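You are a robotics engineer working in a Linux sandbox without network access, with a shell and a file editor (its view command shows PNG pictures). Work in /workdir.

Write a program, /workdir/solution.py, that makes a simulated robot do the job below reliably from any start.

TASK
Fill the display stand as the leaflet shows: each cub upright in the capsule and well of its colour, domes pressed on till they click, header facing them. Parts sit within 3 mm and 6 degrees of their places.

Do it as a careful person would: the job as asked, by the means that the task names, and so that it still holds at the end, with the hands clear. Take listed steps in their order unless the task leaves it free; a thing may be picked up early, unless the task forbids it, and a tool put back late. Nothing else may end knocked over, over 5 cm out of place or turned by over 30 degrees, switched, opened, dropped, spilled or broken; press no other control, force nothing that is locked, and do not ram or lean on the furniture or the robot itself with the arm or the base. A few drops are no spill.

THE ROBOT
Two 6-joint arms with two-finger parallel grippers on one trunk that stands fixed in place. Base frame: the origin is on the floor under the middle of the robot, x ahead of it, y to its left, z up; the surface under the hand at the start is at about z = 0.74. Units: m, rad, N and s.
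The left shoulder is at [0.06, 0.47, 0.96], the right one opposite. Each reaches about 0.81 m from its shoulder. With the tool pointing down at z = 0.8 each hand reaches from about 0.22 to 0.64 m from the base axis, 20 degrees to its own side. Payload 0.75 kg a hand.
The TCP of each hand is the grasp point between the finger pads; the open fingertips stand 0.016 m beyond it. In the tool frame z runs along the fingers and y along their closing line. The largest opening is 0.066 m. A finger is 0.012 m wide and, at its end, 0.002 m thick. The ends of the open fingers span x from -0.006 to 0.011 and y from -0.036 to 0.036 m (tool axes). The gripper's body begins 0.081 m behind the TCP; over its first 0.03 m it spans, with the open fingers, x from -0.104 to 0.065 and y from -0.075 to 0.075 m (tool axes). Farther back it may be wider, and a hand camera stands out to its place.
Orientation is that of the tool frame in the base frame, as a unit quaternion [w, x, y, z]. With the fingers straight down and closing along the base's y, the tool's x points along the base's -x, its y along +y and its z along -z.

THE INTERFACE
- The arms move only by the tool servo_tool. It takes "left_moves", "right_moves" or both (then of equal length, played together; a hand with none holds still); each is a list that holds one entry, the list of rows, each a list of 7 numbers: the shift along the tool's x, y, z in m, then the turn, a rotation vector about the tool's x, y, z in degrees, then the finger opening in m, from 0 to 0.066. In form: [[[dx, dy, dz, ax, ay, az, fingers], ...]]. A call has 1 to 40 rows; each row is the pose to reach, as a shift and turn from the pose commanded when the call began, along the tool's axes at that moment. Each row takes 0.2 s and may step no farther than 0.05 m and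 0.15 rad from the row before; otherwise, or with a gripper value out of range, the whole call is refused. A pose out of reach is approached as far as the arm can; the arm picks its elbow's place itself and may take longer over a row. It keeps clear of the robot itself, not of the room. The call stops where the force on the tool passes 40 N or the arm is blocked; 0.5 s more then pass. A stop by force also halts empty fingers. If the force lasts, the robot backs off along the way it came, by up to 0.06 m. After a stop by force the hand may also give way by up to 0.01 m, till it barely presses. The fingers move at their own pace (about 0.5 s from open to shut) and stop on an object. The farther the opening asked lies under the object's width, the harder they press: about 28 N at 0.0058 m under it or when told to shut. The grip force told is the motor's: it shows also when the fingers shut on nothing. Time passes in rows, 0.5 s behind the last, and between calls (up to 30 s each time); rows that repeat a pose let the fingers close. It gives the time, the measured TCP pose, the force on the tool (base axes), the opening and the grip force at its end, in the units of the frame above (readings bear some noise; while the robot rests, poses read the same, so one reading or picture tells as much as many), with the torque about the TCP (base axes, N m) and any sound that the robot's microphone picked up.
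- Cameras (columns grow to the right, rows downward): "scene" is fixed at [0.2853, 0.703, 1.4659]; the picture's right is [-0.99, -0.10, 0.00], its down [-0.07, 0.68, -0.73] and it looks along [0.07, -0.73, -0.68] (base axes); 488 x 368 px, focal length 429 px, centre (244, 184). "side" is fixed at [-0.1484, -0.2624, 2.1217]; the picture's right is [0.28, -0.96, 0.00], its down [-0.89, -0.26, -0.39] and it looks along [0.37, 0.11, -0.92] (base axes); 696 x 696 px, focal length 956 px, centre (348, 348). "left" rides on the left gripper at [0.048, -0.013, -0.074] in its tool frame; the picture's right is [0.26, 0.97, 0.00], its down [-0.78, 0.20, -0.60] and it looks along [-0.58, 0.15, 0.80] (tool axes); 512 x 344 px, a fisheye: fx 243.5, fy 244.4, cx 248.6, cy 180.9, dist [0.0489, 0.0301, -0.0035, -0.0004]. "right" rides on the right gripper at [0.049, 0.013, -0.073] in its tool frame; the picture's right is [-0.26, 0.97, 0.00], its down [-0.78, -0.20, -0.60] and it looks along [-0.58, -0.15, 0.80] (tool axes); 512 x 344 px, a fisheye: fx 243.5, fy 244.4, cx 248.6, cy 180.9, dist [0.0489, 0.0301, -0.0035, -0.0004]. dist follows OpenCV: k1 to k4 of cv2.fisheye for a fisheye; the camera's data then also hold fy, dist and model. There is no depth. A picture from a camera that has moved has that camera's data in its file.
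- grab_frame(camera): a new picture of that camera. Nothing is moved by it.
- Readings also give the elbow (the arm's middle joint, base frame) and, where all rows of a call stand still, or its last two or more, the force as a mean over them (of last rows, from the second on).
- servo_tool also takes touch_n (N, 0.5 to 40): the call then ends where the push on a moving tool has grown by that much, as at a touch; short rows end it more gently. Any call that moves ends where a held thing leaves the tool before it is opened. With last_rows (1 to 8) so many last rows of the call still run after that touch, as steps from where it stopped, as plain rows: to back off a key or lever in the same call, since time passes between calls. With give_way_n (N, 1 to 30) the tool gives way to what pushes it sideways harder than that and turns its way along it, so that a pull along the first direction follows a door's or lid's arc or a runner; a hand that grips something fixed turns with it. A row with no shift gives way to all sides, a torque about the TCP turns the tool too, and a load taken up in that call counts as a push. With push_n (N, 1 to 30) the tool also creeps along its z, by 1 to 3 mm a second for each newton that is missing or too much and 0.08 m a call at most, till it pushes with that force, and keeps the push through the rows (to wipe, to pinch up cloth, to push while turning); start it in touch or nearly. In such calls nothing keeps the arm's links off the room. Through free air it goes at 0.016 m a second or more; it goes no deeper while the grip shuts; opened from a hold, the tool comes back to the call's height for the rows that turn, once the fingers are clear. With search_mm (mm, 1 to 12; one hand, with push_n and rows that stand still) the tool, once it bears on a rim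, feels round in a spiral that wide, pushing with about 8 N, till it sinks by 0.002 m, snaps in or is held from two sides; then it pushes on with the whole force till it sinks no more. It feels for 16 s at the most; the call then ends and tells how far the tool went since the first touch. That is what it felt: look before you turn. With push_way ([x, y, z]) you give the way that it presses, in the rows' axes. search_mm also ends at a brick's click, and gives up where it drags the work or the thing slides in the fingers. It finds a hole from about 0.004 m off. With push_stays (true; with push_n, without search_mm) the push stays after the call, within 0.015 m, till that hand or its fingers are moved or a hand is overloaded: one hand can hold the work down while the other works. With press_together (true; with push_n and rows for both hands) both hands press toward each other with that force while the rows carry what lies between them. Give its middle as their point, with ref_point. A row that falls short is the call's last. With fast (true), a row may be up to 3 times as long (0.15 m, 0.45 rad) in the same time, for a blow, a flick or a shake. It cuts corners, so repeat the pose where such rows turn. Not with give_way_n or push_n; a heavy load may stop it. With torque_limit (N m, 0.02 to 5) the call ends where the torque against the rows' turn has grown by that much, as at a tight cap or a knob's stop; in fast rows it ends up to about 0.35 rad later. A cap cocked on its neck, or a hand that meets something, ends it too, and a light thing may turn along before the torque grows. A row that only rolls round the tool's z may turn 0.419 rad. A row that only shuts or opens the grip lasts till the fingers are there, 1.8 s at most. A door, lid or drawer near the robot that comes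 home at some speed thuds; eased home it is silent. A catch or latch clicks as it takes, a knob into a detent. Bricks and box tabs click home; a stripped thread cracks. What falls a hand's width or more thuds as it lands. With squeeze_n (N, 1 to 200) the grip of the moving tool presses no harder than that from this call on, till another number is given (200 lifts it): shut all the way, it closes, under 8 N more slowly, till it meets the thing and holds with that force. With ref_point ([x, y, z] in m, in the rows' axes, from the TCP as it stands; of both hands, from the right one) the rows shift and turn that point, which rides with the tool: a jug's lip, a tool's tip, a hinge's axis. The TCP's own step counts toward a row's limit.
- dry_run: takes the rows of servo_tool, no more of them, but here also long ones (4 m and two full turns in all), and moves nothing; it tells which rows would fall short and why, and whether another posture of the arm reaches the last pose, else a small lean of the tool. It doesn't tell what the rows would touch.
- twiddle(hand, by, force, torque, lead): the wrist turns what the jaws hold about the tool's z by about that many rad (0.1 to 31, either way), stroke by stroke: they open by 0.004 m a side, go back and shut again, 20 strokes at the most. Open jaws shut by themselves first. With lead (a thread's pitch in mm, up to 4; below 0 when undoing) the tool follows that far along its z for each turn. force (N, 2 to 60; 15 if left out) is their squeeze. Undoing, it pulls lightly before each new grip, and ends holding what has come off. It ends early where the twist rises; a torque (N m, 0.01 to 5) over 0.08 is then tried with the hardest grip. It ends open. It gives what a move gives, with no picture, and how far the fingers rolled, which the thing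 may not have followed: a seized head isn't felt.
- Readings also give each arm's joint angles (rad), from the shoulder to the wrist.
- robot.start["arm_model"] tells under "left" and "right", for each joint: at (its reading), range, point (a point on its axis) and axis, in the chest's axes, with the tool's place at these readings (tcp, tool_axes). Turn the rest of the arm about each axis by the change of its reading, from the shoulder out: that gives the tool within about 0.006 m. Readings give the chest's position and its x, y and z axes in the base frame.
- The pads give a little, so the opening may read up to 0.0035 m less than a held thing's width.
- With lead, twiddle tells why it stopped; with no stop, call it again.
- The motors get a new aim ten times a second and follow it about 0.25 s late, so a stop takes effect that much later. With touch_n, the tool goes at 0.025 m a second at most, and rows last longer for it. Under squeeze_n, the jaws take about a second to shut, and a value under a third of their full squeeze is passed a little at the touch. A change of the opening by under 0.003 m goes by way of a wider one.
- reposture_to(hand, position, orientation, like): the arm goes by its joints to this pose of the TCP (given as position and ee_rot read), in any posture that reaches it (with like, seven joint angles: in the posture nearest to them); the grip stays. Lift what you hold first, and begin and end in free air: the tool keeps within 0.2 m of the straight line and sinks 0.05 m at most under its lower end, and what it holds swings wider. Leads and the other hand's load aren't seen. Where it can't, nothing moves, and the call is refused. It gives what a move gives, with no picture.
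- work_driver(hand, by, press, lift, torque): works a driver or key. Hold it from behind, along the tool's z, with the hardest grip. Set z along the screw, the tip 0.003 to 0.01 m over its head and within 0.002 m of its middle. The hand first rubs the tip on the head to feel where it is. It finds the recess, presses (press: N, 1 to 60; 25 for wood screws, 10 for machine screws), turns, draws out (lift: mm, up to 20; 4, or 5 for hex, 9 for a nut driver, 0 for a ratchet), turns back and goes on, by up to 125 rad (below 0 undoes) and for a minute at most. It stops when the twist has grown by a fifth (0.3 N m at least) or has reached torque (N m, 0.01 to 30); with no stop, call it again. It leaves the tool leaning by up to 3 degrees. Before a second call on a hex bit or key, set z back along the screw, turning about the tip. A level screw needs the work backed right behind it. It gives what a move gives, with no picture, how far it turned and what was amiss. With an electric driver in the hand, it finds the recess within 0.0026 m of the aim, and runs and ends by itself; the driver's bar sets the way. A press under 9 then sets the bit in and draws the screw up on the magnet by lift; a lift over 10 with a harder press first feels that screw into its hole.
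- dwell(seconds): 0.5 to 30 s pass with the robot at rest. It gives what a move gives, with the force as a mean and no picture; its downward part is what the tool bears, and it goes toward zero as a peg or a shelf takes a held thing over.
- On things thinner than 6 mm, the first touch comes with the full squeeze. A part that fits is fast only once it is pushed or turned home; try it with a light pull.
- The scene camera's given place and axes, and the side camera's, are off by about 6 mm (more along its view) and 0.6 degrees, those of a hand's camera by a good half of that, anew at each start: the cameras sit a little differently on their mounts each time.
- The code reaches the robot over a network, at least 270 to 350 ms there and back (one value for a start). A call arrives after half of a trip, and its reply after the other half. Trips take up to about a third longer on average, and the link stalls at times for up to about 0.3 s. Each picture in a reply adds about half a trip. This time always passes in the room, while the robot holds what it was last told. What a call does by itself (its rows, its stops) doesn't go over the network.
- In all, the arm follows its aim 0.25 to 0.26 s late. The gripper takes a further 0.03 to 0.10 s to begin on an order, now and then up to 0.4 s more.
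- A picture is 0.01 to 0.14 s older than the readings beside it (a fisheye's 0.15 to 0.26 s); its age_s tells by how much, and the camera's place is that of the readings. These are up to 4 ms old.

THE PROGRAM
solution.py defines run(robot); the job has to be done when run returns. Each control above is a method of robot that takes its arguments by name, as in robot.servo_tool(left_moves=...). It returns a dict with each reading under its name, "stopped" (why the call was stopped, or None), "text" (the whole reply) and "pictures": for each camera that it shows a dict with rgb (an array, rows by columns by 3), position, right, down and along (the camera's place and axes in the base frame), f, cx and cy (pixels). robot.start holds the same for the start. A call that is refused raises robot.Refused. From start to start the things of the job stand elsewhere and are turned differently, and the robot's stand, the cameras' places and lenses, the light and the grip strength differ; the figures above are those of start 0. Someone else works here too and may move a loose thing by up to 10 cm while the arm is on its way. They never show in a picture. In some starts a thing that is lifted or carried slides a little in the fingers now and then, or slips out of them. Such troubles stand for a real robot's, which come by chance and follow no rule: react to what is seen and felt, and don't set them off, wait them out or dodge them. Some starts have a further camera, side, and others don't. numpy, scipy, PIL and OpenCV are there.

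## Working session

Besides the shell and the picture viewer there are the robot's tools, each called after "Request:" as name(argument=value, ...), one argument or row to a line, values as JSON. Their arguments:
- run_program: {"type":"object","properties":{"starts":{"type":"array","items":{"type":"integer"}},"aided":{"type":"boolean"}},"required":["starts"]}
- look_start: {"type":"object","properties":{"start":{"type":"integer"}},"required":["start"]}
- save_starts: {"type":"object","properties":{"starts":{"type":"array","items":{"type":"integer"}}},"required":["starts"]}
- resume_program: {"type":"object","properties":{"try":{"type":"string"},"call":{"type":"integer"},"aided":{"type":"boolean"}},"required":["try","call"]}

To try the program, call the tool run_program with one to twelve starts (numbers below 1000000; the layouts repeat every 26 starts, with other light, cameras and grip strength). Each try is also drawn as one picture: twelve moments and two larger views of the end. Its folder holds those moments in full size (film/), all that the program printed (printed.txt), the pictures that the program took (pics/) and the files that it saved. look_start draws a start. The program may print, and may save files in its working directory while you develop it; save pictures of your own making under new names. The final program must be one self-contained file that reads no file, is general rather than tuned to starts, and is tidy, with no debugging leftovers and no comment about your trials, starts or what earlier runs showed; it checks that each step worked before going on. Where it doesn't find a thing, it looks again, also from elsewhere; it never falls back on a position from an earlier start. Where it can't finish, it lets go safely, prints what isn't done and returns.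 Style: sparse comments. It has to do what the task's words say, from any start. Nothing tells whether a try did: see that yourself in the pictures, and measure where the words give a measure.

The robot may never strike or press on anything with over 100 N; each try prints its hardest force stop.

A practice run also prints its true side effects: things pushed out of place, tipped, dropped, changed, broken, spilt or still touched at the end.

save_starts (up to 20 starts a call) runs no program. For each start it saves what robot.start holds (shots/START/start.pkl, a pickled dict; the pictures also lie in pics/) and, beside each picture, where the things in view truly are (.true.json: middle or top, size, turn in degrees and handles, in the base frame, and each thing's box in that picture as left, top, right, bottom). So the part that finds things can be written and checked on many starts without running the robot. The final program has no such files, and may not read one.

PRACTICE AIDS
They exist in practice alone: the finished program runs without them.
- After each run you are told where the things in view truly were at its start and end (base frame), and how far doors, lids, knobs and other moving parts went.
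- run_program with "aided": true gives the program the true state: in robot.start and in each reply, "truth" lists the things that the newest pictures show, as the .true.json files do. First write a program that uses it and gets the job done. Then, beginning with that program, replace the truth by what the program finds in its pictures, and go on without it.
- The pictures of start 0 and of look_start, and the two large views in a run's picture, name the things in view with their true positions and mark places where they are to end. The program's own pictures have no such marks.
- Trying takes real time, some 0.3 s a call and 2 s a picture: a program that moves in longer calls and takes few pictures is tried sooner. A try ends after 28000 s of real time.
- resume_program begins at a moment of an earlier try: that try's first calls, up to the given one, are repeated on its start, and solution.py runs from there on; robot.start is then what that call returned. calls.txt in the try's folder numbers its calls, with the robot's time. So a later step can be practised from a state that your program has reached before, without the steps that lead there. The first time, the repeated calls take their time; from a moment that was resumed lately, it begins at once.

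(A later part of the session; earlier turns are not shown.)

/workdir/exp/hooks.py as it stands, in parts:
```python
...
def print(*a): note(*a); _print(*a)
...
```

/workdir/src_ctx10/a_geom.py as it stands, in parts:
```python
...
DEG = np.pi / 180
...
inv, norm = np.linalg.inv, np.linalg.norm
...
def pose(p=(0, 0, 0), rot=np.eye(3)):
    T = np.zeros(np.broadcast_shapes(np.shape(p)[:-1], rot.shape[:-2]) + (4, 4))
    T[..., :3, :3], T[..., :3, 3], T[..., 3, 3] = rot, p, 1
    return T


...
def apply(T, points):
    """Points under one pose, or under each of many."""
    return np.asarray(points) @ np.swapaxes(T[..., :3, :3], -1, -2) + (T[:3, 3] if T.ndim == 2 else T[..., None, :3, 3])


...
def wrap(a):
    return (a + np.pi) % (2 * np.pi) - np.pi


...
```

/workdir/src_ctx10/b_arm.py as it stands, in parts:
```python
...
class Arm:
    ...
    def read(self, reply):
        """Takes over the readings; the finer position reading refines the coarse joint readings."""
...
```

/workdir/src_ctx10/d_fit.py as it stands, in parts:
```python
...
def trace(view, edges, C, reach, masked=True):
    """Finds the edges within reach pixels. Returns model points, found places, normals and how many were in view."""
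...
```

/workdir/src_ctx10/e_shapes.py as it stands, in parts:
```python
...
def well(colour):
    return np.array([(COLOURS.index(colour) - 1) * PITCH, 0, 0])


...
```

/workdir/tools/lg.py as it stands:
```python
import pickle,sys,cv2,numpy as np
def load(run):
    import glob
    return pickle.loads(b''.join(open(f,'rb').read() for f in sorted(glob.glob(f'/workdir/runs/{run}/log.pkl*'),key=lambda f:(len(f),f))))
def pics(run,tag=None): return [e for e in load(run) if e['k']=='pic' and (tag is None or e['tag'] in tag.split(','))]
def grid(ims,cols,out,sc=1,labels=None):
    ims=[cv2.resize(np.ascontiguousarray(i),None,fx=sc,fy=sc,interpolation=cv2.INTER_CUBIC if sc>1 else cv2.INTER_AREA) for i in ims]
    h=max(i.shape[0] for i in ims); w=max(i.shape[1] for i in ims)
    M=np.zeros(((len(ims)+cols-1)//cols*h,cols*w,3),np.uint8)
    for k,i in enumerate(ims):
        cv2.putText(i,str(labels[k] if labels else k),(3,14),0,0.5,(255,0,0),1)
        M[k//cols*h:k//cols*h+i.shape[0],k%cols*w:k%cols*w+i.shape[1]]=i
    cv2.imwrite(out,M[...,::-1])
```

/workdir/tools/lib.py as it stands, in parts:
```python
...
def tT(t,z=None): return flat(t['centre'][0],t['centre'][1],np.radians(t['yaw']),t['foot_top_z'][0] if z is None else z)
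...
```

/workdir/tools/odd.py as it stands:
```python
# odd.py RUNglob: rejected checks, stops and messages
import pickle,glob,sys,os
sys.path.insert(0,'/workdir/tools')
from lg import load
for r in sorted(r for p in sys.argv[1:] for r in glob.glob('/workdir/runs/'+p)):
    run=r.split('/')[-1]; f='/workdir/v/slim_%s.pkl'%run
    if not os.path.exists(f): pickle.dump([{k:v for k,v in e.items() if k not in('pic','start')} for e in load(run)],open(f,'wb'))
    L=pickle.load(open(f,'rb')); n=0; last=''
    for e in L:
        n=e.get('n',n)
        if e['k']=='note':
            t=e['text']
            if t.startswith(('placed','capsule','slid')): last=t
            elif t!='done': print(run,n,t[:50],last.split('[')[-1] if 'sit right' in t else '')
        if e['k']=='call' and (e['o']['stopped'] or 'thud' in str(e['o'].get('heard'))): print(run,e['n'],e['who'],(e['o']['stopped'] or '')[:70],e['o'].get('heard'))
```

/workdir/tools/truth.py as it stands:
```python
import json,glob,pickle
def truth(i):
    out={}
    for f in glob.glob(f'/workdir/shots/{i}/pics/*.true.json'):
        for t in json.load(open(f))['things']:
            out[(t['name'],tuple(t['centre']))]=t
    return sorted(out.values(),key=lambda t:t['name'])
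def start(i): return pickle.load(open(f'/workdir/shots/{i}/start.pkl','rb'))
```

```bash
cd /workdir && export OMP_NUM_THREADS=1 && python3 tools/odd.py '038*' >/dev/null; cat > tools/trace.py <<'E'
# trace.py RUN from to colour: true cub and cup against the stand, on changes
exec(open('/workdir/tools/lib.py').read())
L=pickle.load(open('/workdir/v/slim_%s.pkl'%sys.argv[1],'rb')); a,b=map(int,sys.argv[2:4]); c=sys.argv[4]; K={}; last=None; n=0
for e in L:
    n=e.get('n',n)
    if e['k']=='pic': K.update({t['name']:t for t in e['truth'] or []})
    if not a<=n<=b: continue
    if e['k']=='note' and not e['text'].startswith('capsule'): print('  ',n,e['text'][:60])
    if e['k']=='pic':
        S=tT(K['display stand'],.74); w=inv(S@pose(well(c)+(0,-.0112,0))); cub,cup=K[c+' cub'],K[c+' capsule cup']
        x=np.r_[1000*apply(w,cub['centre'])-(0,0,36),cub['tilt'],wrap((cub['yaw']-K['display stand']['yaw'])*DEG)/DEG,1000*apply(w,cup['centre'])-(0,0,25),cup['tilt'],1000*S[:2,3]]
        if last is None or abs(x-last[0]).max()>2.5 or e['tag']!=last[1] and e['tag'] in('prop_up','pick'): print(n,e['h'][0],e['tag'][:8],'cub %.0f %.0f %.0f t%.0f y%.0f | cup %.0f %.0f %.0f t%.0f | st %.0f %.0f'%tuple(x)); last=x,e['tag']
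E
python3 tools/trace.py 038_start28 360 470 yellow | head -32; echo; python3 tools/trace.py 038_start32 320 400 yellow | head -20; echo;  python3 tools/trace.py 038_start29 300 440 pink | head -30
```

```text
   366 tipped yellow cub 167
367 r check cub -6 -2 1 t20 y14 | cup -1 0 0 t0 | st 506 -41
   367 placed yellow cub [0.]
   370 prop 19 370
372 r prop_up cub -6 -2 1 t20 y14 | cup -1 0 0 t0 | st 506 -41
384 r approach cub 0 0 0 t0 y14 | cup -1 0 0 t0 | st 506 -41
386 r pick cub 0 0 0 t0 y14 | cup -1 0 0 t0 | st 506 -41
392 r pick cub -3 11 51 t28 y18 | cup -0 4 51 t3 | st 499 -44
394 r see_both cub -2 13 45 t27 y4 | cup -2 5 44 t3 | st 499 -44
397 r look_aro cub -2 -53 140 t39 y123 | cup 1 -44 141 t29 | st 499 -44
399 r look_aro cub 25 3 152 t34 y5 | cup 21 -5 153 t22 | st 499 -44
401 r look_aro cub -111 -114 120 t51 y64 | cup -101 -110 123 t46 | st 499 -44
   401 the stand was not found
403 r set_down cub -86 -145 29 t24 y22 | cup -86 -152 28 t11 | st 499 -44
412 r approach cub -86 -136 -14 t0 y-9 | cup -86 -135 -14 t0 | st 499 -44
416 r pick cub -86 -136 -14 t0 y-9 | cup -86 -135 -14 t0 | st 499 -44
423 r pick cub -89 -134 33 t24 y-14 | cup -88 -145 -14 t0 | st 499 -44
425 r see_both cub 1 -7 45 t5 y1 | cup -88 -145 -14 t0 | st 499 -44
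428 r see_both cub -1 -1 19 t3 y0 | cup -88 -145 -14 t0 | st 499 -44
432 r see_both cub -0 -4 6 t4 y0 | cup -88 -145 -14 t0 | st 499 -44
435 r see_both cub -0 -5 -3 t1 y-1 | cup -88 -145 -14 t0 | st 499 -44
440 r see_both cub 1 -2 5 t1 y0 | cup -88 -145 -14 t0 | st 499 -44
450 r see_both cub 1 -4 -4 t0 y-1 | cup -88 -145 -14 t0 | st 499 -44
   457 placed yellow cub [ 2.5  0.   1.  -2.2]
461 r pick cub -0 -3 -4 t0 y-2 | cup -88 -145 -14 t0 | st 499 -44

   323 tipped yellow cub 164
324 l check cub -5 -3 1 t27 y19 | cup -0 -1 0 t0 | st 471 90
   324 placed yellow cub [0.]
   328 prop 26 328
330 l prop_up cub -5 -3 1 t27 y19 | cup -0 -1 0 t0 | st 471 90
340 l approach cub -2 -2 -2 t50 y20 | cup -0 0 0 t0 | st 471 90
   340 prop 48 340
343 l prop_up cub -2 -2 -2 t50 y20 | cup -0 0 0 t0 | st 471 90
355 l approach cub -1 -0 -2 t49 y15 | cup 1 1 0 t0 | st 474 81
   355 prop 46 355
357 l prop_up cub -1 -0 -2 t49 y15 | cup 1 1 0 t0 | st 474 81
369 l approach cub 3 -3 1 t71 y0 | cup 8 -4 4 t23 | st 476 74
374 l pick cub 3 -3 1 t71 y0 | cup 8 -4 4 t23 | st 476 74
380 l pick cub 3 -5 45 t78 y21 | cup 9 -7 5 t27 | st 476 68
383 l set_down cub -112 -120 28 t2 y147 | cup 9 -7 5 t27 | st 476 68
393 l approach cub -113 -120 -18 t0 y147 | cup 9 -7 5 t27 | st 476 68
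395 l pick cub -113 -120 -18 t0 y147 | cup 9 -7 5 t27 | st 476 68

302 l tip cub -0 -1 0 t0 y-1 | cup -0 -0 0 t0 | st 525 3
   310 tipped pink cub 6
311 l check cub 7 -1 1 t23 y-11 | cup 1 -1 0 t0 | st 525 3
   311 placed pink cub [   8.5    0.    16.9 -153.7]
   311 prop 12 311
313 l prop_up cub 7 -1 1 t23 y-11 | cup 1 -1 0 t0 | st 525 3
327 l approach cub -0 -1 0 t0 y-13 | cup 1 -1 0 t0 | st 525 3
331 l pick cub -0 -1 0 t0 y-13 | cup 1 -1 0 t0 | st 525 3
336 l pick cub 4 8 50 t28 y-16 | cup 2 1 50 t4 | st 518 4
338 l see_both cub -1 9 33 t29 y-3 | cup -0 2 32 t4 | st 518 4
341 l see_both cub -1 -5 22 t29 y1 | cup 1 -12 21 t5 | st 518 4
344 l see_both cub 3 -4 9 t28 y0 | cup 4 -12 8 t5 | st 518 4
346 l see_both cub 1 -5 11 t28 y0 | cup 2 -9 4 t20 | st 518 4
349 l see_both cub 1 -3 3 t28 y-1 | cup 1 -8 4 t21 | st 518 4
352 l see_both cub -0 -6 11 t28 y-1 | cup 2 -9 4 t19 | st 518 4
355 l see_both cub 2 -3 3 t29 y-1 | cup 3 -8 4 t19 | st 518 4
358 l see_both cub 1 -8 12 t29 y-1 | cup -0 -1 3 t12 | st 518 4
361 l see_both cub 3 -5 10 t29 y-3 | cup 1 1 4 t18 | st 518 4
364 l see_both cub 1 -3 11 t29 y-3 | cup 0 1 3 t14 | st 518 4
368 l see_both cub 2 -6 12 t29 y-2 | cup -0 -1 2 t9 | st 518 4
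371 l see_both cub 1 -2 2 t28 y-2 | cup -0 -1 0 t0 | st 518 4
378 l check cub -1 1 -2 t53 y0 | cup -0 -1 0 t0 | st 518 4
   378 placed pink cub [0.]
   378 the pink cub does not sit right
   380 prop 49 380
382 l prop_up cub -1 1 -2 t53 y0 | cup -0 -1 0 t0 | st 518 4
393 l approach cub -6 6 -1 t81 y14 | cup -2 -7 7 t50 | st 518 4
397 l pick cub -6 6 -1 t81 y14 | cup -2 -7 7 t50 | st 518 4
403 l pick cub -7 7 47 t78 y15 | cup 1 -10 5 t26 | st 518 4
406 l set_down cub -85 -66 21 t76 y-168 | cup 1 -10 5 t26 | st 518 4
```

```bash
cd /workdir && wc -l src/*.py && cat build.sh && cat src/i_job.py
```

```text
   111 src/a_geom.py
   264 src/b_arm.py
   121 src/c_view.py
   208 src/d_fit.py
   145 src/e_shapes.py
   144 src/f_find.py
   353 src/g_plan.py
   243 src/h_scene.py
   582 src/i_job.py
  2171 total
#!/bin/bash
# usage: build.sh [extra files appended]
cd /workdir; cat src/*.py "$@" > solution.py


# ---------------------------------------------------------------- the job

# Hand poses for looking over the table, mirrored for the right arm: x, y, z, heading and lean in degrees.
SURVEY = [(0.26, 0.50, 1.03, 0, 0), (0.40, 0.48, 1.05, 10, 5), (0.54, 0.40, 1.07, -20, 20), (0.46, 0.30, 1.04, -95, 10),
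          (0.44, 0.10, 1.07, -15, 20), (0.36, 0.12, 1.04, -130, 0), (0.24, 0.08, 1.0, 0, 0), (0.28, 0.22, 1.0, -60, 20),
          (0.30, 0.10, 1.02, 45, 0)]
# The least and the most that the fingers read when they hold a part.
GAPS = {"insert": (0.048, 0.057), "cup": (0.04, 0.052), "cub": (0.014, 0.029), "dome": (0.042, 0.053), "card": (0.0006, 0.012)}
# How far a mounted part may be measured from its place: mm sideways and in height, degrees of tilt and of turn.
# A cub's turn is set right once its capsule is closed, and the dome is then judged by the cub inside.
ALLOWED = {"insert": (1.8, 2.5, 3, 1.2), "cup": (2, 2.5, 4, 360), "cub": (2.5, 7, 7, 14), "dome": (3, 7, 7, 4),
           "card": (7, 5, 8, 3)}
# The height over its seat at which a part is lined up, and within how many degrees of tilt and of turn.
LINE_UP = {"insert": (0.012, 1.5, 0.6), "cup": (0.013, 3, 360), "cub": (0.009, 2.5, 2), "dome": (0.015, 2.5, 360),
           "card": (0.038, 1.2, 0.6)}
# How many mm a lowered part may be beside and above its seat when it is let go. The card need only be in its slots.
LET_GO = {"insert": (2, 3), "cup": (3, 4), "cub": (2.3, 4), "dome": (3.5, 7), "card": (3.5, 26.5)}
MOST_SURVEYS = 12
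# Squeeze in N. A cub would spring from fingers that press hard, or that open while they press.
FIRM, GENTLE, LOOSE = 200, 8, 1.5


class Job:
    def __init__(self, robot):
        self.robot, self.scene, self.observer, self.surveys, self.doubtful = robot, Scene(), None, 0, []
        self.arms = [Arm(robot, side) for side in ("left", "right")]
        self.planner = Planner(self.arms, self.scene)
        for arm, other in itertools.permutations(self.arms):
            arm.other = other
            view = View(robot.start["pictures"][arm.side], arm)
            find_mount(arm, [view])
            arm.white = view.white

    def look(self, arm):
        return View(self.robot.grab_frame(camera=arm.side)["pictures"][arm.side], arm, arm.white)

    def carrier(self, thing):
        return next((arm for arm in self.arms if arm.held is thing), None)

    def gripping(self, arm):
        return arm.held and GAPS[arm.held.kind][0] < arm.gap < GAPS[arm.held.kind][1]

    def check_grip(self, arm):
        if arm.held and not self.gripping(arm):
            raise Trouble(f"the {arm.held} is not in the {arm.side} hand")

    def travel(self, arm, goal, opening=OPEN):
        opening = 0 if arm.held else opening
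        for _ in range(3):
            arrived = arm.follow(self.planner.route(arm, goal, opening), opening)
            if not arrived:
                arm.grip(None)
            self.check_grip(arm)
            if arrived or norm(arm.miss(goal)[0]) < 0.01:
                return
            arm.nudge(0.02 * UP)
        arm.failed.append(goal)
        raise Trouble(f"the {arm.side} arm was stopped on its way")

    def rise(self, arm, height=HOVER):
        start = arm.tcp
        arm.steer(shifted(start, 0.014 * UP))
        arm.steer(shifted(start, height * UP), turning=True)
        self.check_grip(arm)

    def park(self, arm):
        goal = self.planner.parking(arm)
        if norm(arm.tcp[:3, 3] - goal[:3, 3]) > 0.06:
            self.travel(arm, goal)

    def survey(self):
        """Pictures of the whole table, each time from other places. The fixed camera sees behind the card."""
        if self.surveys == MOST_SURVEYS:
            raise Trouble("looking over the table again would not help")
        views, changes = [], NOISE[9 * self.surveys:] * (self.surveys > 0)
        self.surveys += 1
        for arm in self.arms:
            self.park(arm)
        for arm in self.arms:
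            for (x, y, z, heading, lean), change in zip(SURVEY, changes):
                x, y = max(x + 0.015 * change[0], 0.3 if arm.held else 0.22), y + 0.04 * change[1]
                hand = pose((x, y * arm.sign, z), pointing((heading + 20 * change[2]) * arm.sign * DEG, lean * DEG))
                if not arm.held or self.planner.nearness(arm, hand) < 2:
                    self.travel(arm, hand)
                    views.append(self.look(arm))
            self.park(arm)
        return views + [View(self.robot.grab_frame(camera="scene")["pictures"]["scene"])]

    def explore(self):
        scene, views = self.scene, []
        for _ in range(3):
            views += self.survey()
            scene.find(views, [scene.stand, scene.insert])
            calibrate(self.arms, views, [thing for thing in (scene.stand, scene.insert) if thing.T is not None])
            scene.edge = Chart(views).near_edge()
            scene.find(views, [thing for thing in scene.things if thing.T is None])
            if all(thing.T is not None for thing in (scene.stand, *scene.parts)):
                return
        if scene.stand.T is None:
            raise Trouble("the stand was not found")

    def look_around(self, point, arms):
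        """Pictures of a place from three sides."""
        arm = min(arms, key=lambda arm: norm(arm.shoulder - point))
        self.park(arm.other)
        views, seen_along = [], [-UP]
        for _ in range(3):
            hand, _ = self.planner.vantage(arm, point, 0.3, lambda aims: sum(
                3 * np.exp(-(norm(aims - aim, axis=1) / 0.4) ** 2) for aim in seen_along[1:]) + 3 * (1 + aims[:, 2]))
            self.travel(arm, hand)
            views.append(self.look(arm))
            seen_along.append(hand[:3, :3] @ AIM)
        return views

    def take_stock(self):
        """Finds everything that lies loose anew."""
        loose = [thing for thing in self.scene.things if not thing.mounted and not self.carrier(thing)]
        self.scene.find(self.survey(), loose)

    def search_for(self, thing):
        """Looks for a thing round its last place, then at its seat if it was lost there, then all over the table."""
        scene, seat = self.scene, self.scene.goal_of(thing)
        if thing.T is not None:
            point = np.r_[thing.middle()[:2], TABLE]
            views = self.look_around(point, self.arms)
            scene.find(views, [thing], point)
            if thing.T is None and not thing.absent and norm(point[:2] - seat[:2, 3]) < 0.05:
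                thing.T = seat
                if not any(scene.see_loose(thing, view) for view in views):
                    thing.T = None
        for absent in (thing.absent, thing.absent, []):
            if thing.T is None:
                thing.absent = absent
                self.take_stock()
        if thing.T is None:
            raise Trouble(f"the {thing} was not found")

    def find_display(self, arm):
        """Looks for the stand round its last place."""
        scene = self.scene
        last, probe = scene.stand.T, Thing("insert" if scene.insert.mounted else "stand")
        chart = Chart(self.look_around(last[:3, 3], [arm]))
        _, T = chart.match(probe, norm(CELLS - last[:2, 3], axis=-1) < 0.13)
        poses = [T @ pose((0, 0.0112, 0))] if scene.insert.mounted else turned(T, (0, 180))
        scene.move_display(max(poses, key=lambda T: sum(sight(view, stand_edges, T)[1] for view in chart.views)))
        if sum(scene.see_display(view, 20) for view in chart.views) < 2:
            scene.move_display(last)
            raise Trouble("the stand was not found")

    def look_across(self, arm, point, T, distances):
        """Takes a hand to where its camera looks at the long side of something that stands at T, its front if it can."""
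        def dislike(aims):
            return 6 * (aims @ T[:3, 0]) ** 2 + (aims @ T[:3, 1] < 0) + ((aims[:, 2] + 0.64) / 0.2) ** 2

        choices = [self.planner.vantage(arm, point, distance, dislike) for distance in distances]
        self.travel(arm, choices[np.argmin([cost + k for k, (_, cost) in enumerate(choices)])][0])

    def face_card(self, arm):
        card = self.scene.card
        self.look_across(arm, card.middle(), card.T, (0.24, 0.3, 0.36))
        view = self.look(arm)
        if self.carrier(card):
            self.scene.see_held(self.carrier(card), view)
        return self.scene.see_card(view)

    def push(self, arm, thing, shift):
        """Shifts the insert by its long side with the open fingers."""
        way, planned = unit(shift), thing.T
        hand = pose(planned[:3, 3] - (INSERT[1] + 0.011) * way + 0.019 * UP, pointing(np.arctan2(way[1], way[0]), -31 * DEG))
        self.travel(arm, shifted(hand, HOVER * UP))
        if not self.scene.see_loose(thing, self.look(arm)):
            self.search_for(thing)
        elif norm((thing.T - planned)[:3, 3]) < 0.015:
            hand = shifted(hand, (thing.T - planned)[:3, 3])
            arm.steer(shifted(hand, 0.016 * UP), turning=True)
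            arm.descend(hand)
            arm.steer(shifted(hand, shift + 0.006 * way))
            self.rise(arm)
            thing.T = shifted(thing.T, shift)

    def prop_up(self, cub):
        """Nudges a cub that leans in its cup back onto its feet."""
        (leg, back), scene = self.planner.prop_for(cub), self.scene
        arm, place = leg.arm, inv(scene.stand.T) @ leg.goal @ leg.hold
        self.make_room(arm)
        self.travel(arm, shifted(scene.stand.T @ place, back + HOVER * UP), 0.012)
        if not scene.see_display(self.look(arm), 12, cub):
            self.find_display(arm)
            raise Trouble("the stand has moved")
        arm.steer(shifted(scene.stand.T @ place, back + 0.014 * UP), turning=True)
        scene.see_display(self.look(arm), 3, cub)
        arm.descend(shifted(scene.stand.T @ place, back))
        arm.descend(scene.stand.T @ place)
        self.rise(arm)
        cub.T = pose(scene.goal_of(cub)[:3, 3], rz(yaw_of(cub.T)))

    def make_room(self, arm):
        if arm.held:
            self.hand_over(arm)
        self.park(arm.other)

    def plan(self, thing):
        """The next leg for a thing, once it stands fit to be picked and the card is out of its way."""
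        card = self.scene.card
        if thing.kind == "cub" and self.scene.at_seat(thing) and 12 * DEG < tilt_of(thing.T) < 60 * DEG:
            self.prop_up(thing)
        if not self.carrier(card) and self.planner.behind_card(thing):
            self.pick(card, self.approach(card))
            self.park(self.carrier(card))
        return self.planner.next_leg(thing, self.scene.goal_of(thing))

    def approach(self, thing):
        """Plans a leg and hovers over the thing until the picture bears the plan out, closely at the edge of reach."""
        missed = 0
        for closely in (0.002, 0.004, 0.008, 0.018, 0.018):
            if thing.T is None:
                self.search_for(thing)
            leg = self.plan(thing)
            arm, planned = leg.arm, thing.T
            self.make_room(arm)
            shift = self.planner.push_for(thing, leg) if thing.kind == "insert" else None
            if shift is not None:
                self.push(arm, thing, shift)
                continue
            if leg.cost > IMPOSSIBLE:
                raise Trouble(f"no hand can get at the {thing}")
            seen = thing.kind != "card" or self.face_card(arm)
            if seen:
                self.travel(arm, shifted(thing.T @ leg.hold, HOVER * UP), PINCH[thing.kind][3])
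                seen = thing.kind == "card" or self.scene.see_loose(thing, self.look(arm))
            if not seen:
                thing.absent += [thing.middle()] * (missed > 0)
                missed += 1
                self.search_for(thing)
                continue
            strained = arm.slack(shifted(thing.T @ leg.hold, HOVER * UP)) < -1
            if norm(apart(thing.T, planned) * (1, 1, 1, 0.1, 0.1, 0.1)) < (closely if strained else 0.018):
                return leg
        raise Trouble(f"the {thing} could not be made out")

    def take(self, arm, thing):
        arm.grip(0, squeeze_n=GENTLE if thing.kind == "cub" else FIRM)
        thing.in_hand, thing.mounted, thing.absent, arm.held = inv(arm.tcp) @ thing.T, False, [], thing
        if thing.kind in LONG:
            thing.in_hand = squared(thing.in_hand)
            thing.T = arm.tcp @ thing.in_hand

    def pick(self, thing, leg):
        arm, scene = leg.arm, self.scene
        arm.steer(shifted(thing.T @ leg.hold, 0.014 * UP), turning=True)
        view = self.look(arm)
        if thing.kind != "card" and not scene.see_loose(thing, view, True):
            raise Trouble(f"the {thing} went out of sight")
        if arm.descend(thing.T @ leg.hold) > 0.009:
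            self.rise(arm)
            raise Trouble(f"the fingers met something over the {thing}")
        foot = thing.T[:3, 3]
        self.take(arm, thing)
        self.check_grip(arm)
        if thing.kind == "card":
            # Pinched askew, the card swings square to the fingers and would push its holder along.
            arm.steer(shifted(arm.tcp, (foot - thing.T[:3, 3]) * (1, 1, 0) + 0.006 * UP))
        self.rise(arm)
        view = self.look(arm)
        if thing.kind != "card":
            scene.see_held(arm, view)

    def hand_over(self, giver):
        """Passes the card to the other hand in the air."""
        taker, card = giver.other, giver.held
        for _ in range(3):
            self.park(taker)
            spot, hold = self.planner.passing(giver, self.scene.goal_of(card))
            self.travel(giver, spot @ inv(card.in_hand))
            if not self.face_card(taker):
                raise Trouble("the card could not be made out")
            if tilt_of(card.T) < 6 * DEG:
                break
        hand, given = card.T @ hold, card.in_hand
        self.travel(taker, hand @ STAND_OFF, PINCH["card"][3])
        taker.steer(hand @ pose(-0.02 * UP), turning=True)
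        taker.steer(hand)
        self.take(taker, card)
        leaving = giver if self.gripping(taker) else taker
        leaving.held, card.in_hand = None, card.in_hand if leaving is giver else given
        leaving.grip(PINCH["card"][3])
        leaving.steer(leaving.tcp @ STAND_OFF)
        self.park(leaving)
        if leaving is taker:
            raise Trouble(f"the {taker.side} hand missed the card")

    def release(self, arm, cramped=False):
        """Lets go and lifts the hand. Inside a cup's lip, the fingers may open only a little."""
        thing, arm.held = arm.held, None
        if thing.kind == "cub":
            arm.grip(0, squeeze_n=LOOSE)
        if cramped:
            arm.grip(max(arm.gap + 0.0032, 0.0255))
            arm.steer(shifted(arm.tcp, 0.009 * UP))
        arm.grip(PINCH[thing.kind][3])
        self.rise(arm, HOVER - 0.009 * cramped)

    def set_down(self, arm, goal):
        """Puts the held thing on the table."""
        self.park(arm.other)
        self.travel(arm, shifted(goal @ inv(arm.held.in_hand), HOVER * UP))
        self.scene.see_held(arm, self.look(arm))
        arm.steer(shifted(goal @ inv(arm.held.in_hand), 0.012 * UP), turning=True)
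        if arm.descend(shifted(goal @ inv(arm.held.in_hand), -0.005 * UP), 1) > 0.018:
            arm.bumped = True
            raise Trouble(f"the {arm.held} met something over the table")
        self.check_grip(arm)
        self.release(arm)

    def see_both(self, arm, doubt=2.5):
        """Measures the held part and the display. False if the display isn't there.
        The insert hides most of the display from its own hand's camera, and that camera sees the card edge on."""
        thing, scene = arm.held, self.scene
        self.check_grip(arm)
        own = self.look(arm)
        if thing is not scene.card:
            scene.see_held(arm, own)
        if not self.observer:
            return scene.see_display(own, doubt, thing)
        across = self.look(self.observer)
        if thing is scene.insert:
            scene.register(across, [thing])
        if (thing is scene.insert or doubt > 5) and not scene.see_display(across, doubt):
            return False
        scene.see_display(own, max(doubt, 4), thing)
        if thing is scene.card:
            if not scene.register(across, scene.display):
                return False
            if not scene.see_held(arm, across):
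                raise Trouble("the card could not be made out in the hand")
        if scene.see_against_display(thing, [own, across], prior((4, 0.7, 4), (0.7, 2, 0.7), arm.tcp[:3, :3])):
            thing.in_hand = inv(arm.tcp) @ thing.T
        return True

    def holding(self, arm, place, height):
        """The hand's pose that holds its part at a height over a place on the stand."""
        return shifted(self.scene.stand.T @ place @ inv(arm.held.in_hand), height * UP)

    def bring_over(self, arm, place):
        """Carries the held part over its place. The other hand's camera watches a long part."""
        thing, stand = arm.held, self.scene.stand
        self.observer = arm.other if thing.kind in LONG else None
        for found_anew in (False, True):
            self.park(arm.other)
            self.travel(arm, self.holding(arm, place, 0.08 if self.observer else HOVER))
            if self.observer:
                self.look_across(self.observer, stand.T[:3, 3] + thing.height / 2 * UP, stand.T, (0.3, 0.36, 0.42))
            if self.see_both(arm, 12) and (found_anew or self.scene.ends_fit(self.look(self.observer or arm))):
                return
            self.find_display(self.observer or arm)
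        raise Trouble("the stand could not be made out")

    def line_up(self, arm, place):
        """Steers the held part by sight until it is square over its place."""
        height, most_tilt, most_turn = LINE_UP[arm.held.kind]
        for leeway in (1, 1, 1.3, 1.6, 2, 2):
            arm.glide(self.holding(arm, place, height), 3)
            if not self.see_both(arm):
                raise Trouble("the stand went out of sight")
            shift, rotation = arm.miss(self.holding(arm, place, height))
            if max(norm(shift[:2]) / 0.001, norm(rotation[:2]) / DEG / most_tilt, abs(rotation[2]) / DEG / most_turn) < leeway:
                return

    def lower(self, arm, place):
        """Lowers the held part into its place. False if it sticks.
        Where one end of a long part is held up, it tries once more towards the other end."""
        thing = arm.held
        ends, (most_beside, most_above) = np.outer((-1, 1), (thing.sizes[0, 2], 0, 0)), LET_GO[thing.kind]
        height = 0.02 if thing.kind == "card" else -0.003
        arm.sink(self.holding(arm, place, height))
        for again in (thing.kind in LONG, False):
            self.see_both(arm)
            off = 1000 * (apply(inv(self.scene.stand.T @ place) @ thing.T, ends) - ends)
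            if norm(off[:, :2], axis=1).max() < most_beside and off[:, 2].max() < most_above:
                return thing.kind != "card" or self.slide_home(arm)
            if not again:
                return False
            aside = np.clip(0.0004 * (off[0, 2] - off[1, 2]), -0.002, 0.002)
            arm.descend(self.holding(arm, place @ pose((aside, 0, 0)), height), 1)

    def slide_home(self, arm):
        """Pushed, the card would wedge. Between eased fingers it slides down its slots; if not, it is gripped again."""
        card = arm.held
        arm.grip(0.008)
        error = self.check(card, arm)
        note("slid", error)
        if error is None or error[1] < ALLOWED["card"][1]:
            return True
        self.take(arm, card)
        return False

    def put_in(self, arm, goal):
        """Lines the held part up over its seat, lowers it and lets go."""
        thing, place, clicks = arm.held, inv(self.scene.stand.T) @ goal, arm.clicks
        height = LINE_UP[thing.kind][0]
        self.bring_over(arm, place)
        arm.glide(self.holding(arm, place, height + 0.012))
        self.see_both(arm, 4)
        for _ in range(4):
            self.line_up(arm, place)
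            sag = arm.sag
            if self.lower(arm, place) or arm.clicks > clicks:
                break
            arm.steer(shifted(arm.tcp, (self.holding(arm, place, height) - arm.tcp)[2, 3] * UP))
        else:
            arm.failed.append(self.holding(arm, place, 0))
            raise Trouble(f"the {thing} would not go into its seat")
        if thing.kind == "dome":
            for _ in range(6):
                if arm.clicks == clicks:
                    arm.bear_down(5)
            arm.unload(sag)
            thing.clicked = arm.clicks > clicks
            self.turn_capsule(arm)
        self.release(arm, thing.kind == "cub")

    def check(self, thing, arm):
        """Looks at a seated part, or through a dome at its cub, and returns how far that is off its place."""
        scene, views = self.scene, [self.look(camera) for camera in (arm, self.observer) if camera]
        scene.see_display(views[0], 3, thing)
        if thing.kind != "dome":
            thing.mounted = thing.kind == "cup"
            return scene.error_of(thing, views)
        cub = scene.cubs[COLOURS.index(thing.colour)]
        error, cub.T = scene.error_of(cub, views), scene.goal_of(cub)
        return error

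    def looks_down(self, arm, thing):
        """Only a steep view shows how a cub is turned."""
        return unit((arm.tcp @ arm.mount)[:3, 3] - thing.middle())[2] > np.cos(40 * DEG)

    def swivel(self, arm, degrees):
        """Turns the closed capsule in its well."""
        goal = turned(arm.held.T, np.clip(degrees, -20, 20)) @ inv(arm.held.in_hand)
        arm.steer(shifted(goal, 0.0015 * UP), turning=True)
        arm.descend(goal)

    def turn_capsule(self, arm):
        """The click may jolt the cub round. Turns it back to the front, if the hand's camera sees it well enough."""
        for _ in range(3 * (arm.held.clicked and self.looks_down(arm, arm.held))):
            error = self.check(arm.held, arm)
            note("capsule", arm.held, error)
            if error is None or abs(error[3]) < 1.5:
                return
            self.swivel(arm, -error[3])

    def inspect(self, thing, arm):
        """Checks a part that has been let go, a cub from above."""
        if thing.kind in ("cub", "dome") and not self.looks_down(arm, thing):
            self.travel(arm, self.planner.vantage(arm, thing.middle(), 0.15, lambda aims: 30 * (1 + aims[:, 2]))[0])
            self.scene.see_display(self.look(arm), 12)
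        error = self.check(thing, arm)
        note("placed", thing, error if error is not None else np.zeros(1))
        return error

    def in_place(self, thing, arm):
        error = self.inspect(thing, arm)
        thing.mounted = error is not None and all(abs(error) < ALLOWED[thing.kind]) and thing.kind != "dome"
        if thing.mounted or error is None:
            thing.T = self.scene.goal_of(thing)
        return thing.mounted

    def true_up(self, dome, arm):
        """Checks a closed capsule, and turns it again while its cub does not face the front."""
        for again in (True, True, True, False):
            dome.mounted = True
            error = self.inspect(dome, arm)
            if error is None or abs(error[3]) < ALLOWED["dome"][3] or not again:
                break
            self.travel(arm, shifted(dome.T @ inv(dome.in_hand), HOVER * UP), PINCH["dome"][3])
            if not self.scene.see_display(self.look(arm), 12, dome):
                break
            arm.steer(shifted(dome.T @ inv(dome.in_hand), 0.014 * UP), turning=True)
            self.scene.see_display(self.look(arm), 3, dome)
            arm.descend(dome.T @ inv(dome.in_hand))
            self.take(arm, dome)
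            self.swivel(arm, -error[3])
            self.release(arm)
        if error is None or any(abs(error) > ALLOWED["dome"]):
            self.doubtful.append(self.scene.cubs[COLOURS.index(dome.colour)])

    def recover(self):
        """After trouble, sets down what a hand still holds and lifts the hands clear. After a bump, looks round."""
        for arm in self.arms:
            thing = arm.held
            if thing and not self.gripping(arm):
                arm.held = None
                self.rise(arm)
                self.search_for(thing)
            elif thing and thing.lowest(thing.T) < TABLE + 0.08:
                self.rise(arm, 0.02)
        if any(arm.bumped for arm in self.arms):
            self.take_stock()
        for arm in self.arms:
            arm.bumped = False
            if arm.held and arm.held.kind != "card":
                self.set_down(arm, self.planner.spot_for(arm))

    def fetch_card(self):
        """Gets the card into a hand that can mount it and returns that arm."""
        card, planner = self.scene.card, self.planner
        if not self.carrier(card):
            self.pick(card, self.approach(card))
        goal = self.scene.goal_of(card)
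        enough = planner.ends(card, goal, planner.blocks(card)).min() + 10
        for _ in range(3):
            if planner.effort_at(self.carrier(card), goal) < enough:
                return self.carrier(card)
            self.hand_over(self.carrier(card))
        raise Trouble("no hand can bring the card to its slot")

    def fetch(self, thing):
        """Gets a part into a hand that can mount it and returns that arm and the goal, or moves the part nearer."""
        if thing is self.scene.card:
            return self.fetch_card(), self.scene.goal_of(thing)
        leg = self.approach(thing)
        self.pick(thing, leg)
        if norm(leg.goal[:3, 3] - self.scene.goal_of(thing)[:3, 3]) < 1e-6:
            return leg.arm, leg.goal
        self.set_down(leg.arm, leg.goal)
        return None, None

    def mount(self, thing):
        """Brings a part to its place, by way of the table where need be, and tries again after trouble.
        Parts that the filled display would hem in are moved out first."""
        hemmed_in = [part for part in self.scene.parts if self.planner.hemmed_in(part)]
        for _ in range(8):
            try:
                self.recover()
                while hemmed_in:
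                    self.fetch(hemmed_in.pop())
                arm, goal = self.fetch(thing)
                if arm:
                    self.put_in(arm, goal)
                    if thing.clicked:
                        self.true_up(thing, arm)
                    elif not self.in_place(thing, arm):
                        print(f"the {thing} does not sit right")
            except Trouble as trouble:
                print(trouble)
            if thing.mounted:
                return
            if thing.T is None:
                break
        raise Trouble(f"the {thing} could not be put in place")

    def fill(self):
        self.explore()
        for part in self.scene.parts:
            self.mount(part)

    def stow_card(self):
        """Where the job is given up with the card in hand, its slots are the safest place for it."""
        if self.carrier(self.scene.card) and self.scene.before(self.scene.card):
            self.mount(self.scene.card)

    def finish(self):
        """Empties the hands and takes them clear of the work."""
        self.recover()
        for arm in sorted(self.arms, key=lambda arm: arm is not self.observer):
            if arm.held:
                slot = shifted(self.scene.holder.T, 0.006 * UP)
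                self.set_down(arm, slot if self.planner.effort_at(arm, slot) < HOPELESS else self.planner.spot_for(arm))
            self.park(arm)


def run(robot):
    job = Job(robot)
    for step in (job.fill, job.stow_card, job.finish, job.finish, job.finish):
        try:
            step()
        except (Trouble, robot.Refused) as trouble:
            print(trouble)
    missing = [str(part) for part in job.scene.parts if not part.mounted or part in job.doubtful]
    print("not done: " + ", ".join(missing) if missing else "done")
```

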